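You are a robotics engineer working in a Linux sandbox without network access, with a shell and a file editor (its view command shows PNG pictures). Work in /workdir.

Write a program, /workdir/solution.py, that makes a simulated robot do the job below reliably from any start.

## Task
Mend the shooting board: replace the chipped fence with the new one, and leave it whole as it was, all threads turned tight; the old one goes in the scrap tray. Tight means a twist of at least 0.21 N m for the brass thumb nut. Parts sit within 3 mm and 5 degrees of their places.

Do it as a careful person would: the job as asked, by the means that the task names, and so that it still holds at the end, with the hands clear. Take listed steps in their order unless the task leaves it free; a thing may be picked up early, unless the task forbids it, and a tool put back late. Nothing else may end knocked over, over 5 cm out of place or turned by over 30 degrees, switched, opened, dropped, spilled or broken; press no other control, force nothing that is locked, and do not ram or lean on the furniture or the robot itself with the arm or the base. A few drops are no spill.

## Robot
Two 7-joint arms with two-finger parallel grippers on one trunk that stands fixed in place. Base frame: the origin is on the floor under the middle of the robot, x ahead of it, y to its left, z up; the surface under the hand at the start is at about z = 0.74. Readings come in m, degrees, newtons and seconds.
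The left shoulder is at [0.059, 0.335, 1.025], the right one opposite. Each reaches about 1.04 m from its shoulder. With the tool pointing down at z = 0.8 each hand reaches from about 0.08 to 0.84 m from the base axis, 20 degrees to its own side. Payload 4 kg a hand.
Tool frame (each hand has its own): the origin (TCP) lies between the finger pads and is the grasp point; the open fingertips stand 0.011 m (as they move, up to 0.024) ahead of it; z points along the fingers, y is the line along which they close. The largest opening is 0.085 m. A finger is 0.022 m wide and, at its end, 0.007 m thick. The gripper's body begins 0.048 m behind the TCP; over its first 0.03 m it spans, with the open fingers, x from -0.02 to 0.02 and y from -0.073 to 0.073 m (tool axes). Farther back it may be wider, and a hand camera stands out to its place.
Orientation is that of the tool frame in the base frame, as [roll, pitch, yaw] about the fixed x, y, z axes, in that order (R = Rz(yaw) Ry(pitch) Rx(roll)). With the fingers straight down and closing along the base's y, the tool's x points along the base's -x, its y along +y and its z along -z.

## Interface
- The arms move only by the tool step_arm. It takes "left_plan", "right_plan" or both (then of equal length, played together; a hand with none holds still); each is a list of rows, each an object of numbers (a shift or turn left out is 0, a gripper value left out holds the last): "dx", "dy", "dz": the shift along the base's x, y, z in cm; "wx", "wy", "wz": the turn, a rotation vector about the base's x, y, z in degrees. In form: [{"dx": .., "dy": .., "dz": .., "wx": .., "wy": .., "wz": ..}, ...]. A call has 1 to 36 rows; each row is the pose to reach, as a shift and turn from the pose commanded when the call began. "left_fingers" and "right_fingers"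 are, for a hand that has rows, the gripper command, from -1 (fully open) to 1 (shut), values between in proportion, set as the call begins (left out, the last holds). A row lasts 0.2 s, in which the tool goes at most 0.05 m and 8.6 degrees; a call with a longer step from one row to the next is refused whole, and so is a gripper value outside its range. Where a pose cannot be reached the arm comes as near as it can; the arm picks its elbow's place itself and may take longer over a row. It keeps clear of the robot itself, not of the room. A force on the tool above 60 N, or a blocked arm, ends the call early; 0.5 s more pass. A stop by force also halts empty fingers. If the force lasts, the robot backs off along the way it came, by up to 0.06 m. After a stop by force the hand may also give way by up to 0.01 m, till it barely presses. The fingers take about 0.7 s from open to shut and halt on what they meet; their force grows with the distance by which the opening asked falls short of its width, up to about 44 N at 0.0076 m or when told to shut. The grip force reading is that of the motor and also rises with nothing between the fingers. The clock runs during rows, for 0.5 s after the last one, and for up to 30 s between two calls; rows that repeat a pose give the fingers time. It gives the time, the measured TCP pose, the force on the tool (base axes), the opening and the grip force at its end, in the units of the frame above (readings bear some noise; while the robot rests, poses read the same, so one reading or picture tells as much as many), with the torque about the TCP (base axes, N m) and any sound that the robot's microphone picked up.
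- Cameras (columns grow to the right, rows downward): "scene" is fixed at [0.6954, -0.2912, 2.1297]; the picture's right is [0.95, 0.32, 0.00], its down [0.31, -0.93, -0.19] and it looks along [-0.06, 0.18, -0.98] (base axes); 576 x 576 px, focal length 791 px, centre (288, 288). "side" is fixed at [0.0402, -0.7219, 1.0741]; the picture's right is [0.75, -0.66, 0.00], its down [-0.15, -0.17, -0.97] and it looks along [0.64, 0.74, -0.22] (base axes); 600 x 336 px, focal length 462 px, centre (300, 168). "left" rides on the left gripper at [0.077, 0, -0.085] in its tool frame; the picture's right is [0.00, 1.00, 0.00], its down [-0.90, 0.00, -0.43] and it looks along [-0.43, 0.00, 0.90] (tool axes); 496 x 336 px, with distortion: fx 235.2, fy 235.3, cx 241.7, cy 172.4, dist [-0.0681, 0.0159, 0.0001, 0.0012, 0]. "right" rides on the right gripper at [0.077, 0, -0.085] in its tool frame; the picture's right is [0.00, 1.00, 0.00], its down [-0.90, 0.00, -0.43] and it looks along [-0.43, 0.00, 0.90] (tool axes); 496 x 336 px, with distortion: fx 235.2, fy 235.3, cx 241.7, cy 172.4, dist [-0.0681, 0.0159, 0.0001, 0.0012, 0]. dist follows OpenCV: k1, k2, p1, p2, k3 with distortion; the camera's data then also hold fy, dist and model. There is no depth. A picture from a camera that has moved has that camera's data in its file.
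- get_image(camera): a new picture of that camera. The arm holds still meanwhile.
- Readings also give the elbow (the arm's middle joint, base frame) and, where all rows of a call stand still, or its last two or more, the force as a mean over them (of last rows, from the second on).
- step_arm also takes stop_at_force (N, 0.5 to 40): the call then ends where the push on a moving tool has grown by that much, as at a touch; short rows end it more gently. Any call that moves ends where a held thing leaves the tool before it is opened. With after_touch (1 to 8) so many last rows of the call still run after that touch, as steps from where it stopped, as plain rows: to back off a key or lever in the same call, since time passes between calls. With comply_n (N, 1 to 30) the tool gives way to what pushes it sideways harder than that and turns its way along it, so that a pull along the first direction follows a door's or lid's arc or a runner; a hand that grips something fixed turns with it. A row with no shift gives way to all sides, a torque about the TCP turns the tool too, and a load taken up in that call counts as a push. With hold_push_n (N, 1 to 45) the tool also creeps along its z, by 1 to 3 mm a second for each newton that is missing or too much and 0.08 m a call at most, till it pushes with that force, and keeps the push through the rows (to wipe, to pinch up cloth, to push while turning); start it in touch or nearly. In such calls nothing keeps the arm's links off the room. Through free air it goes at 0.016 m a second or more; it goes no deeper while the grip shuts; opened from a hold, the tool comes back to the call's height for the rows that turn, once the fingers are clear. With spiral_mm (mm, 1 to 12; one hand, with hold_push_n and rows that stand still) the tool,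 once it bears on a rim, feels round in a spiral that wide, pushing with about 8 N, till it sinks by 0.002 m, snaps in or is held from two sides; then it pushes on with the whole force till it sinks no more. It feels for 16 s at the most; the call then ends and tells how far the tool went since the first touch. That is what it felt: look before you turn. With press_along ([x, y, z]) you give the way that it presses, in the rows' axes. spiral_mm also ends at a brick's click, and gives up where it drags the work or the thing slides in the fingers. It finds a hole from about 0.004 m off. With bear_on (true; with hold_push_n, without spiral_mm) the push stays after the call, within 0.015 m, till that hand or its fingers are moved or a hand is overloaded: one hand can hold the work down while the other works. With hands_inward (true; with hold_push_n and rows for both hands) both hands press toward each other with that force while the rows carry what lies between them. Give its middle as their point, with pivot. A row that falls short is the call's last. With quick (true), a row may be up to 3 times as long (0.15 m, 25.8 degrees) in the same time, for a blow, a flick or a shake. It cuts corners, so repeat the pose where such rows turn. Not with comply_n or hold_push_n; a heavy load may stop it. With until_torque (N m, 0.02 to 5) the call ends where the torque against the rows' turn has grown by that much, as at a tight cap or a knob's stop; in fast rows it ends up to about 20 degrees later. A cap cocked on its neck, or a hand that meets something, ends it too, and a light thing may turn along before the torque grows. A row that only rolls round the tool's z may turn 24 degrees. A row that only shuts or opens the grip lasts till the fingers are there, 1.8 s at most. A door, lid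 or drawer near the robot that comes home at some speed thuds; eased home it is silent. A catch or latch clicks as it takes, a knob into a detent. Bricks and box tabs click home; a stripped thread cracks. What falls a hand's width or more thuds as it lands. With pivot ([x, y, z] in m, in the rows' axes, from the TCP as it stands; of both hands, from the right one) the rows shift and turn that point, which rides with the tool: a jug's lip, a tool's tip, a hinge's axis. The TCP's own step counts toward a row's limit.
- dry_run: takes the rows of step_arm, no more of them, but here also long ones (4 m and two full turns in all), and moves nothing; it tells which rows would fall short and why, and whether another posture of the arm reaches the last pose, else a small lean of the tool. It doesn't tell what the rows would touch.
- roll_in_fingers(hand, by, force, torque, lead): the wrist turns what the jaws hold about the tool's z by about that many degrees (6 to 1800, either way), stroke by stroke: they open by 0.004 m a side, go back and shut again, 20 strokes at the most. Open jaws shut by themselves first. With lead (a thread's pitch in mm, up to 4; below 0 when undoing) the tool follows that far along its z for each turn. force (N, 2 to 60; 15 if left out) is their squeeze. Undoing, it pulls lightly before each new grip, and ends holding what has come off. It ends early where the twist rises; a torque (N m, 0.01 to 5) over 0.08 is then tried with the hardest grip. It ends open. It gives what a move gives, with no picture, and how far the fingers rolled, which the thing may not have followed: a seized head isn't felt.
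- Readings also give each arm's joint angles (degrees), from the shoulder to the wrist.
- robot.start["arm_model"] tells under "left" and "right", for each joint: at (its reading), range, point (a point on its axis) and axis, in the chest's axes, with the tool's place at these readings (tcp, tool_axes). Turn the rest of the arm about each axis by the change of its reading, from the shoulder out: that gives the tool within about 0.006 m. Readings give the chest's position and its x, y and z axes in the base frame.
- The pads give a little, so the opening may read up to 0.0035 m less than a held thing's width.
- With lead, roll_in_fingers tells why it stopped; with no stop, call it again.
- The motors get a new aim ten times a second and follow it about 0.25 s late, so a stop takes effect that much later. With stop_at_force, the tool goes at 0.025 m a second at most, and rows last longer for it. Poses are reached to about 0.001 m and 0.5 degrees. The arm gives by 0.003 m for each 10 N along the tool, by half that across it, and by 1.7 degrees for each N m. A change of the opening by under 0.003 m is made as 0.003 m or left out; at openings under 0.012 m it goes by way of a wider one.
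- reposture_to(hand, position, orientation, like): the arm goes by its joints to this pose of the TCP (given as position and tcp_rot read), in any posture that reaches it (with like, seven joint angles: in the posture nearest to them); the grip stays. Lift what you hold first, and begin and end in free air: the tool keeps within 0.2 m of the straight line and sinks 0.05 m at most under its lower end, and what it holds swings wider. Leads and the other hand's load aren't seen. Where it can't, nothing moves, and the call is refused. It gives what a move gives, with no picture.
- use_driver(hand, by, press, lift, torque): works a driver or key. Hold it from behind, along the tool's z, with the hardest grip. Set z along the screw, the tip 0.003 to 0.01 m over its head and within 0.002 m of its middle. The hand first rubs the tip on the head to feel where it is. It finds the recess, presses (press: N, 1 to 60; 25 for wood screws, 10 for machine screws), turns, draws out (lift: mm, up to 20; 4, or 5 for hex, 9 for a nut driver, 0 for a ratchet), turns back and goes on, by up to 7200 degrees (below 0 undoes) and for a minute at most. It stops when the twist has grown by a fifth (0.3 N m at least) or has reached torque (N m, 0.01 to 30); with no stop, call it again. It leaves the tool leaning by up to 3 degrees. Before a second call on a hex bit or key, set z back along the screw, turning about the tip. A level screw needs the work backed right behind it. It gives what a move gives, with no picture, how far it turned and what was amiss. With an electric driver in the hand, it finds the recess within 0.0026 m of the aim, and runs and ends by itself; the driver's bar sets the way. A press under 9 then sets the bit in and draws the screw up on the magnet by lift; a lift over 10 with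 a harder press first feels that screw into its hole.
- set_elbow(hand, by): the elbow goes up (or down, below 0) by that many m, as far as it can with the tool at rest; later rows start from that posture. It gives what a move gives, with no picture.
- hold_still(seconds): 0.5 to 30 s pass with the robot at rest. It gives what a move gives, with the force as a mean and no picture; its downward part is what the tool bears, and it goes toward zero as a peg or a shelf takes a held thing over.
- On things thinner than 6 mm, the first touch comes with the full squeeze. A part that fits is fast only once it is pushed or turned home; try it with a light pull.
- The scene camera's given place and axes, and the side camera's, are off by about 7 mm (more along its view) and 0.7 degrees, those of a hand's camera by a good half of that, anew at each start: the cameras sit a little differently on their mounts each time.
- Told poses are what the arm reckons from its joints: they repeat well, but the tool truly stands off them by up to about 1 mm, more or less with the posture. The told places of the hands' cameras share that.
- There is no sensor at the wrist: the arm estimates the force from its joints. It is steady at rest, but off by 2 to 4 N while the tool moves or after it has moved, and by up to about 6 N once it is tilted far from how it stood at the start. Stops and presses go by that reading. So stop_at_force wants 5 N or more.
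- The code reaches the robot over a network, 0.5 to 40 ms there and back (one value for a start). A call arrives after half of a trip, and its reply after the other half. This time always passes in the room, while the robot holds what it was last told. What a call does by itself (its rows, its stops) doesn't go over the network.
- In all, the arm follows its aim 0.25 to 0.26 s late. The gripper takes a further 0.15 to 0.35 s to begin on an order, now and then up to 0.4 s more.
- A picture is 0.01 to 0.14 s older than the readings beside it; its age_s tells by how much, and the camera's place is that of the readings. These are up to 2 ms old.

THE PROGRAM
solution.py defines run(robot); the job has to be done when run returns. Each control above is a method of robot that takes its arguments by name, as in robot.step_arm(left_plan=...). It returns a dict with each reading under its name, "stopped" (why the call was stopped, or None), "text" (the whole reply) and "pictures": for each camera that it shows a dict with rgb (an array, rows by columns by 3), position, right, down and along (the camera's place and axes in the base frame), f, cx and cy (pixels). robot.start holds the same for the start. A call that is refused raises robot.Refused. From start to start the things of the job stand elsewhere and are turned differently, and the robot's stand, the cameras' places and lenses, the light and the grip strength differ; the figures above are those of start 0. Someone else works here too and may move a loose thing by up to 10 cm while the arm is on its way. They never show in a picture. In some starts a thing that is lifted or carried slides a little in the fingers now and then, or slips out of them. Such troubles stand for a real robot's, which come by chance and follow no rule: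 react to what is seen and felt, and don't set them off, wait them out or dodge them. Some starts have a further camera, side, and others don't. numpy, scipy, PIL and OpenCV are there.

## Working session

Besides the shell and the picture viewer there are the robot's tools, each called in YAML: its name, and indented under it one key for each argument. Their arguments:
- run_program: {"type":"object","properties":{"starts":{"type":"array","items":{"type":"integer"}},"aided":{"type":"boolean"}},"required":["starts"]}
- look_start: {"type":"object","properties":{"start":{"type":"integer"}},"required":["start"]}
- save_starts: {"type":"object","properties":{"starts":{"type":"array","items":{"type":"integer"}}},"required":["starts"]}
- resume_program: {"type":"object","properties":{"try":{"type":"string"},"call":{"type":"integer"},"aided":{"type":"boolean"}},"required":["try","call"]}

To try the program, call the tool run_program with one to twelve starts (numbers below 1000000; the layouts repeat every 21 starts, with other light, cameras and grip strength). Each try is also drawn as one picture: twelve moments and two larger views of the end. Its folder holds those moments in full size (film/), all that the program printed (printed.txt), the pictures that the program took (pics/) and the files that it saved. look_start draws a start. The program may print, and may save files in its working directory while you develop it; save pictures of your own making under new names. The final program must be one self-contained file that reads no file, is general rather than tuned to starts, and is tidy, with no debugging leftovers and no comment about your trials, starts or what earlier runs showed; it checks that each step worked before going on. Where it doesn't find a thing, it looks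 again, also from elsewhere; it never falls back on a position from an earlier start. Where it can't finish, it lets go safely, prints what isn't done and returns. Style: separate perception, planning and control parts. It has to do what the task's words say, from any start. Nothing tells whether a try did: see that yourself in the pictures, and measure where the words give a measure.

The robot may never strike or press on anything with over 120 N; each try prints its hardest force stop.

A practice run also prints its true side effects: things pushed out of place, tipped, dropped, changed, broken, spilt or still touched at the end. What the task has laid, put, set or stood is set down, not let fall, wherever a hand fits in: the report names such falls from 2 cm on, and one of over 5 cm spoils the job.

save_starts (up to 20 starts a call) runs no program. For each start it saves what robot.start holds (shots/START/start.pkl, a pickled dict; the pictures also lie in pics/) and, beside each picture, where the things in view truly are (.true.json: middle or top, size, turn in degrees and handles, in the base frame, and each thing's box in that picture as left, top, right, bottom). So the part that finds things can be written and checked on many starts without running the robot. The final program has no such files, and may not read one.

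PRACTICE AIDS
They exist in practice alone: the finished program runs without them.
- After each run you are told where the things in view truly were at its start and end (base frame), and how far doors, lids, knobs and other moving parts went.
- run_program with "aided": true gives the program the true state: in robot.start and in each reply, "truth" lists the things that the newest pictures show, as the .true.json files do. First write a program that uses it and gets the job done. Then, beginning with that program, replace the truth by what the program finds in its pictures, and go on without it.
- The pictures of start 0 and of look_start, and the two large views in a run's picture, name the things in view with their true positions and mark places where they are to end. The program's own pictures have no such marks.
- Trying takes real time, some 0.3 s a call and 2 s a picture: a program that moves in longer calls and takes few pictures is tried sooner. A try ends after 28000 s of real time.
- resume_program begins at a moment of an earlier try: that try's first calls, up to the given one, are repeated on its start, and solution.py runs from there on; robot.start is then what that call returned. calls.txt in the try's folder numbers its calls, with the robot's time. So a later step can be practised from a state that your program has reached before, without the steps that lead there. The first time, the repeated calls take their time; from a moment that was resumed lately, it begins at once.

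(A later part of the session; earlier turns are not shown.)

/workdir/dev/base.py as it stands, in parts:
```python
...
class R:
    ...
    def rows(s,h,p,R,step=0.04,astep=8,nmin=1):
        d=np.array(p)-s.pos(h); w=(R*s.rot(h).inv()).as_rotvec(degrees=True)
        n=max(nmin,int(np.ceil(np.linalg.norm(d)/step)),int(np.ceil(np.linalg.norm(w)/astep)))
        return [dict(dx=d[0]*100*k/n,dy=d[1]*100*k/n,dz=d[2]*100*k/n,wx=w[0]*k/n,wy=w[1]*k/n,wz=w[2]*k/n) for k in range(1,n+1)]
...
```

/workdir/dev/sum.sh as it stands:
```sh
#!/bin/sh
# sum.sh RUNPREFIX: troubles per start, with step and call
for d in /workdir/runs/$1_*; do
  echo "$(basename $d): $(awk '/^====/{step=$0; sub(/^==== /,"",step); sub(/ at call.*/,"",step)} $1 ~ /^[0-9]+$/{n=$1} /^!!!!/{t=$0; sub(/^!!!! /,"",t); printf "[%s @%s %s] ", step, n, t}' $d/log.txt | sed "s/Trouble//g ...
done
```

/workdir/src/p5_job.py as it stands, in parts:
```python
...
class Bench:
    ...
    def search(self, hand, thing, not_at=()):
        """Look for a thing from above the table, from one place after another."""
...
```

run_program:
  starts: [74,75,76,77,78,79,80,81,82,83,84,85]
  aided: true

```text
start 74: the program ran to its end; ended at 868 s after 457 calls; force stops 0; side effects: none; picture: runs/033_start74/film.png
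truly, at the start (base frame, m): new fence middle [0.727, -0.436, 0.752], turned -170.0 degrees; clamping bar middle [0.67, -0.185, 0.803], turned -90.0 degrees; brass thumb nut middle [0.62, -0.185, 0.818], turned -90.0 degrees; brass thumb nut middle [0.72, -0.185, 0.818], turned -90.0 degrees; chipped fence middle [0.67, -0.185, 0.784], turned -90.0 degrees; scrap tray top [0.645, 0.147, 0.746], turned -90.0 degrees; scrap tray middle [0.645, 0.147, 0.756], turned -90.0 degrees; shooting board middle [0.64, -0.115, 0.781], turned -90.0 degrees; shooting board leaflet middle [0.893, -0.061, 0.873], turned -88.0 degrees
truly, at the end (base frame, m): new fence middle [0.669, -0.185, 0.784], turned -91.0 degrees; clamping bar middle [0.67, -0.185, 0.803], turned -90.0 degrees; brass thumb nut middle [0.619, -0.185, 0.818], turned 7.0 degrees; brass thumb nut middle [0.719, -0.185, 0.818], turned -9.0 degrees; chipped fence middle [0.646, 0.147, 0.758], turned -90.0 degrees; scrap tray top [0.645, 0.147, 0.746], turned -90.0 degrees; scrap tray middle [0.645, 0.147, 0.756], turned -90.0 degrees; shooting board middle [0.639, -0.115, 0.781], turned -90.0 degrees
shifted shooting board before find 74
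shifted chipped fence before find 31
shifted new fence before find 39
shifted clamping bar before find 29
shifted thumb nut before find 40
The board is mended.
sim 868.3 calls 457 real 1049

start 75: the program ran to its end; ended at 942 s after 523 calls; force stops 0; side effects: none; picture: runs/033_start75/film.png
truly, at the start (base frame, m): new fence middle [0.781, -0.425, 0.752], turned -158.0 degrees; clamping bar middle [0.72, -0.185, 0.803], turned -90.0 degrees; brass thumb nut middle [0.67, -0.185, 0.818], turned -90.0 degrees; brass thumb nut middle [0.77, -0.185, 0.818], turned -90.0 degrees; chipped fence middle [0.72, -0.185, 0.784], turned -90.0 degrees; scrap tray top [0.695, 0.147, 0.746], turned -90.0 degrees; scrap tray middle [0.695, 0.147, 0.756], turned -90.0 degrees; shooting board middle [0.69, -0.115, 0.781], turned -90.0 degrees
truly, at the end (base frame, m): new fence middle [0.72, -0.185, 0.784], turned -90.0 degrees; clamping bar middle [0.721, -0.186, 0.803], turned -90.0 degrees; brass thumb nut middle [0.67, -0.185, 0.818], turned 4.0 degrees; brass thumb nut middle [0.77, -0.185, 0.818], turned 5.0 degrees; chipped fence middle [0.695, 0.147, 0.758], turned -90.0 degrees; scrap tray top [0.695, 0.147, 0.746], turned -90.0 degrees
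shifted scrap tray before find 21
shifted chipped fence before find 88
The board is mended.
sim 942.3 calls 523 real 1085

start 76: the program ran to its end; ended at 957 s after 515 calls; force stops 0; side effects: none; picture: runs/033_start76/film.png
truly, at the start (base frame, m): new fence middle [0.597, -0.207, 0.752], turned 91.0 degrees; clamping bar middle [0.67, -0.035, 0.803], turned -90.0 degrees; brass thumb nut middle [0.62, -0.035, 0.818], turned -90.0 degrees; brass thumb nut middle [0.72, -0.035, 0.818], turned -90.0 degrees; chipped fence middle [0.67, -0.035, 0.784], turned -90.0 degrees; scrap tray top [0.645, 0.297, 0.746], turned -90.0 degrees; scrap tray middle [0.645, 0.297, 0.756], turned -90.0 degrees; shooting board middle [0.64, 0.035, 0.781], turned -90.0 degrees
truly, at the end (base frame, m): new fence middle [0.669, -0.036, 0.784], turned 90.0 degrees; clamping bar middle [0.67, -0.035, 0.803], turned -90.0 degrees; brass thumb nut middle [0.62, -0.035, 0.818], turned 8.0 degrees; brass thumb nut middle [0.72, -0.035, 0.818], turned -101.0 degrees; chipped fence middle [0.645, 0.297, 0.758], turned -90.0 degrees; scrap tray top [0.645, 0.297, 0.746], turned -90.0 degrees; scrap tray middle [0.645, 0.297, 0.756], turned -90.0 degrees
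shifted shooting board before find 30
shifted chipped fence before find 71
shifted chipped fence before find 97
shifted clamping bar before find 38
shifted thumb nut before find 96
shifted shooting board before find 79
The board is mended.
sim 957.1 calls 515 real 1159

start 77: the program ran to its end; ended at 961 s after 518 calls; force stops 0; side effects: none; picture: runs/033_start77/film.png
truly, at the start (base frame, m): new fence middle [0.567, -0.385, 0.752], turned -170.0 degrees; clamping bar middle [0.72, -0.135, 0.803], turned -90.0 degrees; brass thumb nut middle [0.67, -0.135, 0.818], turned -90.0 degrees; brass thumb nut middle [0.77, -0.135, 0.818], turned -90.0 degrees; chipped fence middle [0.72, -0.135, 0.784], turned -90.0 degrees; scrap tray top [0.695, 0.197, 0.746], turned -90.0 degrees; scrap tray middle [0.695, 0.197, 0.756], turned -90.0 degrees; shooting board middle [0.69, -0.065, 0.781], turned -90.0 degrees
truly, at the end (base frame, m): new fence middle [0.719, -0.135, 0.784], turned -90.0 degrees; clamping bar middle [0.72, -0.135, 0.803], turned -90.0 degrees; brass thumb nut middle [0.669, -0.135, 0.818], turned 14.0 degrees; brass thumb nut middle [0.769, -0.136, 0.818], turned 1.0 degrees; chipped fence middle [0.696, 0.197, 0.758], turned -90.0 degrees; scrap tray top [0.695, 0.197, 0.746], turned -90.0 degrees; scrap tray middle [0.695, 0.197, 0.756], turned -90.0 degrees
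shifted scrap tray before find 60
shifted chipped fence before find 20
shifted new fence before find 46
shifted thumb nut before find 55
shifted thumb nut before find 23
The board is mended.
sim 961.2 calls 518 real 1150

start 78: the program ran to its end; ended at 865 s after 462 calls; force stops 0; side effects: none; picture: runs/033_start78/film.png
truly, at the start (base frame, m): new fence middle [0.575, -0.281, 0.752], turned -33.0 degrees; clamping bar middle [0.62, -0.035, 0.803], turned -90.0 degrees; brass thumb nut middle [0.57, -0.035, 0.818], turned -90.0 degrees; brass thumb nut middle [0.67, -0.035, 0.818], turned -90.0 degrees; chipped fence middle [0.62, -0.035, 0.784], turned -90.0 degrees; scrap tray top [0.595, 0.297, 0.746], turned -90.0 degrees; scrap tray middle [0.595, 0.297, 0.756], turned -90.0 degrees; shooting board middle [0.59, 0.035, 0.781], turned -90.0 degrees
truly, at the end (base frame, m): new fence middle [0.62, -0.035, 0.784], turned -90.0 degrees; clamping bar middle [0.62, -0.035, 0.803], turned -90.0 degrees; brass thumb nut middle [0.57, -0.035, 0.818], turned 9.0 degrees; brass thumb nut middle [0.67, -0.035, 0.818], turned 15.0 degrees; chipped fence middle [0.595, 0.297, 0.758], turned -90.0 degrees; scrap tray top [0.595, 0.297, 0.746], turned -90.0 degrees; scrap tray middle [0.595, 0.297, 0.756], turned -90.0 degrees
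shifted chipped fence before find 96
shifted new fence before find 45
shifted clamping bar before find 56
shifted thumb nut before find 25
The board is mended.
sim 865.5 calls 462 real 1003

start 79: the program ran to its end; ended at 931 s after 521 calls; force stops 0; side effects: none; picture: runs/033_start79/film.png
truly, at the start (base frame, m): new fence middle [0.723, -0.474, 0.752], turned 140.0 degrees; clamping bar middle [0.72, -0.185, 0.803], turned -90.0 degrees; brass thumb nut middle [0.67, -0.185, 0.818], turned -90.0 degrees; brass thumb nut middle [0.77, -0.185, 0.818], turned -90.0 degrees; chipped fence middle [0.72, -0.185, 0.784], turned -90.0 degrees; scrap tray top [0.695, 0.147, 0.746], turned -90.0 degrees; scrap tray middle [0.695, 0.147, 0.756], turned -90.0 degrees; shooting board middle [0.69, -0.115, 0.781], turned -90.0 degrees
truly, at the end (base frame, m): new fence middle [0.719, -0.186, 0.784], turned 90.0 degrees; clamping bar middle [0.72, -0.185, 0.803], turned -90.0 degrees; brass thumb nut middle [0.669, -0.186, 0.818], turned 5.0 degrees; brass thumb nut middle [0.769, -0.186, 0.818], turned -94.0 degrees; chipped fence middle [0.695, 0.147, 0.758], turned -90.0 degrees; scrap tray top [0.695, 0.147, 0.746], turned -90.0 degrees
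shifted shooting board before find 66
shifted scrap tray before find 85
shifted new fence before find 45
shifted clamping bar before find 48
shifted thumb nut before find 77
The board is mended.
sim 931.0 calls 521 real 1071

start 80: the program ran to its end; ended at 884 s after 460 calls; force stops 0; side effects: none; picture: runs/033_start80/film.png
truly, at the start (base frame, m): new fence middle [0.671, -0.325, 0.752], turned 111.0 degrees; clamping bar middle [0.67, -0.135, 0.803], turned -90.0 degrees; brass thumb nut middle [0.62, -0.135, 0.818], turned -90.0 degrees; brass thumb nut middle [0.72, -0.135, 0.818], turned -90.0 degrees; chipped fence middle [0.67, -0.135, 0.784], turned -90.0 degrees; scrap tray top [0.645, 0.197, 0.746], turned -90.0 degrees; scrap tray middle [0.645, 0.197, 0.756], turned -90.0 degrees; shooting board middle [0.64, -0.065, 0.781], turned -90.0 degrees
truly, at the end (base frame, m): new fence middle [0.67, -0.135, 0.784], turned 90.0 degrees; clamping bar middle [0.669, -0.135, 0.803], turned -91.0 degrees; brass thumb nut middle [0.62, -0.135, 0.818], turned 14.0 degrees; brass thumb nut middle [0.72, -0.135, 0.818], turned -88.0 degrees; chipped fence middle [0.645, 0.197, 0.758], turned -90.0 degrees; scrap tray top [0.645, 0.197, 0.746], turned -90.0 degrees; scrap tray middle [0.645, 0.197, 0.756], turned -90.0 degrees
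shifted shooting board before find 35
shifted new fence before find 96
shifted clamping bar before find 48
shifted thumb nut before find 53
The board is mended.
sim 884.5 calls 460 real 1016

start 81: the program ran to its end; ended at 852 s after 448 calls; force stops 0; side effects: none; picture: runs/033_start81/film.png
truly, at the start (base frame, m): new fence middle [0.575, -0.316, 0.752], turned 35.0 degrees; clamping bar middle [0.62, -0.085, 0.803], turned -90.0 degrees; brass thumb nut middle [0.57, -0.085, 0.818], turned -90.0 degrees; brass thumb nut middle [0.67, -0.085, 0.818], turned -90.0 degrees; chipped fence middle [0.62, -0.085, 0.784], turned -90.0 degrees; scrap tray top [0.595, 0.247, 0.746], turned -90.0 degrees; shooting board middle [0.59, -0.015, 0.781], turned -90.0 degrees; scrap tray middle [0.595, 0.247, 0.756], turned -90.0 degrees
truly, at the end (base frame, m): new fence middle [0.619, -0.086, 0.784], turned 90.0 degrees; clamping bar middle [0.62, -0.086, 0.803], turned -90.0 degrees; brass thumb nut middle [0.57, -0.085, 0.818], turned 14.0 degrees; brass thumb nut middle [0.67, -0.085, 0.818], turned 12.0 degrees; chipped fence middle [0.595, 0.247, 0.758], turned -90.0 degrees; scrap tray top [0.595, 0.247, 0.746], turned -90.0 degrees; scrap tray middle [0.595, 0.247, 0.756], turned -90.0 degrees
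shifted shooting board before find 62
shifted scrap tray before find 76
The board is mended.
sim 852.1 calls 448 real 997

start 82: the program ran to its end; ended at 890 s after 474 calls; force stops 0; side effects: none; picture: runs/033_start82/film.png
truly, at the start (base frame, m): new fence middle [0.469, -0.213, 0.752], turned 76.0 degrees; clamping bar middle [0.62, -0.035, 0.803], turned -90.0 degrees; brass thumb nut middle [0.57, -0.035, 0.818], turned -90.0 degrees; brass thumb nut middle [0.67, -0.035, 0.818], turned -90.0 degrees; chipped fence middle [0.62, -0.035, 0.784], turned -90.0 degrees; scrap tray top [0.595, 0.297, 0.746], turned -90.0 degrees; scrap tray middle [0.595, 0.297, 0.756], turned -90.0 degrees; shooting board middle [0.59, 0.035, 0.781], turned -90.0 degrees; shooting board leaflet middle [0.857, 0.105, 0.873], turned -90.0 degrees
truly, at the end (base frame, m): new fence middle [0.62, -0.035, 0.784], turned 90.0 degrees; clamping bar middle [0.619, -0.035, 0.803], turned -90.0 degrees; brass thumb nut middle [0.57, -0.035, 0.818], turned 6.0 degrees; brass thumb nut middle [0.67, -0.035, 0.818], turned 9.0 degrees; chipped fence middle [0.596, 0.297, 0.758], turned -90.0 degrees; scrap tray top [0.595, 0.297, 0.746], turned -90.0 degrees; scrap tray middle [0.595, 0.297, 0.756], turned -90.0 degrees
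shifted scrap tray before find 76
shifted chipped fence before find 84
shifted chipped fence before find 96
shifted new fence before find 95
shifted clamping bar before find 33
shifted thumb nut before find 32
shifted thumb nut before find 69
The board is mended.
sim 889.5 calls 474 real 1011

start 83: the program ran to its end; ended at 975 s after 530 calls; force stops 0; side effects: none; picture: runs/033_start83/film.png
truly, at the start (base frame, m): new fence middle [0.748, -0.388, 0.752], turned -145.0 degrees; clamping bar middle [0.72, -0.135, 0.803], turned -90.0 degrees; brass thumb nut middle [0.67, -0.135, 0.818], turned -90.0 degrees; brass thumb nut middle [0.77, -0.135, 0.818], turned -90.0 degrees; chipped fence middle [0.72, -0.135, 0.784], turned -90.0 degrees; scrap tray top [0.695, 0.197, 0.746], turned -90.0 degrees; scrap tray middle [0.695, 0.197, 0.756], turned -90.0 degrees; shooting board middle [0.69, -0.065, 0.781], turned -90.0 degrees
truly, at the end (base frame, m): new fence middle [0.72, -0.136, 0.784], turned -90.0 degrees; clamping bar middle [0.719, -0.135, 0.803], turned -90.0 degrees; brass thumb nut middle [0.669, -0.136, 0.818], turned 7.0 degrees; brass thumb nut middle [0.769, -0.136, 0.818], turned -41.0 degrees; chipped fence middle [0.695, 0.197, 0.758], turned -90.0 degrees; scrap tray top [0.695, 0.197, 0.746], turned -90.0 degrees; scrap tray middle [0.695, 0.197, 0.756], turned -90.0 degrees
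shifted scrap tray before find 92
shifted chipped fence before find 87
shifted new fence before find 44
The board is mended.
sim 974.6 calls 530 real 1093

start 84: the program ran to its end; ended at 987 s after 543 calls; force stops 0; side effects: none; picture: runs/033_start84/film.png
truly, at the start (base frame, m): new fence middle [0.644, -0.346, 0.752], turned -10.0 degrees; clamping bar middle [0.67, -0.085, 0.803], turned -90.0 degrees; brass thumb nut middle [0.62, -0.085, 0.818], turned -90.0 degrees; brass thumb nut middle [0.72, -0.085, 0.818], turned -90.0 degrees; chipped fence middle [0.67, -0.085, 0.784], turned -90.0 degrees; scrap tray top [0.645, 0.247, 0.746], turned -90.0 degrees; scrap tray middle [0.645, 0.247, 0.756], turned -90.0 degrees; shooting board middle [0.64, -0.015, 0.781], turned -90.0 degrees
truly, at the end (base frame, m): new fence middle [0.669, -0.086, 0.784], turned -90.0 degrees; clamping bar middle [0.671, -0.085, 0.803], turned -90.0 degrees; brass thumb nut middle [0.62, -0.085, 0.818], turned 13.0 degrees; brass thumb nut middle [0.72, -0.085, 0.818], turned 43.0 degrees; chipped fence middle [0.646, 0.247, 0.758], turned -90.0 degrees; scrap tray top [0.645, 0.247, 0.746], turned -90.0 degrees; scrap tray middle [0.645, 0.247, 0.756], turned -90.0 degrees
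Trouble: the chipped fence left the fingers.
shifted chipped fence before find 80
shifted chipped fence before find 79
shifted clamping bar before find 24
shifted thumb nut before find 83
The board is mended.
sim 987.3 calls 543 real 1147

start 85: the program ran to its end; ended at 907 s after 472 calls; force stops 0; side effects: none; picture: runs/033_start85/film.png
truly, at the start (base frame, m): new fence middle [0.751, -0.366, 0.752], turned -26.0 degrees; clamping bar middle [0.67, -0.135, 0.803], turned -90.0 degrees; brass thumb nut middle [0.62, -0.135, 0.818], turned -90.0 degrees; brass thumb nut middle [0.72, -0.135, 0.818], turned -90.0 degrees; chipped fence middle [0.67, -0.135, 0.784], turned -90.0 degrees; scrap tray top [0.645, 0.197, 0.746], turned -90.0 degrees; scrap tray middle [0.645, 0.197, 0.756], turned -90.0 degrees; shooting board middle [0.64, -0.065, 0.781], turned -90.0 degrees
truly, at the end (base frame, m): new fence middle [0.67, -0.135, 0.784], turned -90.0 degrees; clamping bar middle [0.67, -0.135, 0.803], turned -90.0 degrees; brass thumb nut middle [0.619, -0.135, 0.818], turned 10.0 degrees; brass thumb nut middle [0.719, -0.135, 0.818], turned -21.0 degrees; chipped fence middle [0.645, 0.196, 0.758], turned -90.0 degrees; scrap tray top [0.645, 0.197, 0.746], turned -90.0 degrees; scrap tray middle [0.645, 0.197, 0.756], turned -90.0 degrees
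shifted scrap tray before find 75
shifted chipped fence before find 54
shifted thumb nut before find 81
The board is mended.
sim 906.8 calls 472 real 1034
```

```bash
cd /workdir; for s in 74 75 76 77 78 79 80 81 82 83 84 85; do python3 - runs/033_start$s/log.txt <<'E'
import sys,re
L=open(sys.argv[1]).read().split('\n')
out=[];step=None;rows=[]
def flush():
    if step and 'tighten' in step and rows:
        t=[r for r in rows if 'tighten' in r[0]]
        out.append([r[1] for r in t[-6:]])
for l in L:
    if l.startswith('===='):
        flush(); step=l; rows=[]
    m=re.search(r'^\s*\d+ \d+s r (\S+) .*Tz(\S+)',l)
    if m: rows.append((m[1],float(m[2])))
flush()
print(sys.argv[1][5:16],out)
E
done; dev/sum.sh 033
```

```text
033_start74 [[-0.11, -0.19, 0.45, 0.43, 0.47, 0.04], [-0.07, 0.23, 0.27, 0.35, 0.48, 0.0]]
033_start75 [[0.08, -0.17, -0.02, -0.11, 0.18, -0.15], [0.0, -0.49, 0.37, 0.41, 0.35, -0.2]]
033_start76 [[-0.19, 0.15, 0.22, 0.49, 0.44, 0.01], [-0.17, -0.19, 0.31, 0.36, 0.43, -0.03]]
033_start77 [[0.14, -0.08, 0.62, 0.71, 0.57, 0.12], [-0.01, -0.01, 0.27, 0.44, 0.48, 0.11]]
033_start78 [[-0.02, -0.4, 0.35, 0.56, 0.48, -0.03], [-0.06, -0.26, 0.45, 0.53, 0.48, -0.1]]
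033_start79 [[-0.16, -0.22, -0.2, -0.05, 0.19, -0.25], [0.12, -0.05, -0.2, 0.12, 0.29, -0.16]]
033_start80 [[0.21, 0.16, 0.19, 0.38, 0.69, 0.18], [-0.08, -0.27, 0.35, 0.35, 0.53, 0.22]]
033_start81 [[0.02, -0.25, 0.56, 0.44, 0.62, -0.01], [-0.12, -0.25, 0.49, 0.37, 0.3, -0.06]]
033_start82 [[-0.06, -0.26, 0.4, 0.47, 0.27, -0.08], [-0.01, -0.14, -0.05, 0.45, 0.37, -0.05]]
033_start83 [[0.12, 0.15, 0.43, 0.48, 0.62, 0.2], [0.12, 0.02, 0.56, 0.58, 0.38, 0.04]]
033_start84 [[-0.04, 0.17, 0.72, 0.51, 0.4, 0.07], [0.27, -0.07, 0.22, 0.47, 0.49, 0.01]]
033_start85 [[0.08, -0.11, 0.46, 0.53, 0.43, 0.04], [0.13, -0.04, 0.63, 0.56, 0.67, 0.1]]
033_start74: 
033_start75: 
033_start76: 
033_start77: 
033_start78: 
033_start79: 
033_start80: 
033_start81: 
033_start82: 
033_start83: 
033_start84: [take off chipped fence @175 ('chipped fence left fingers')] 
033_start85: 
```

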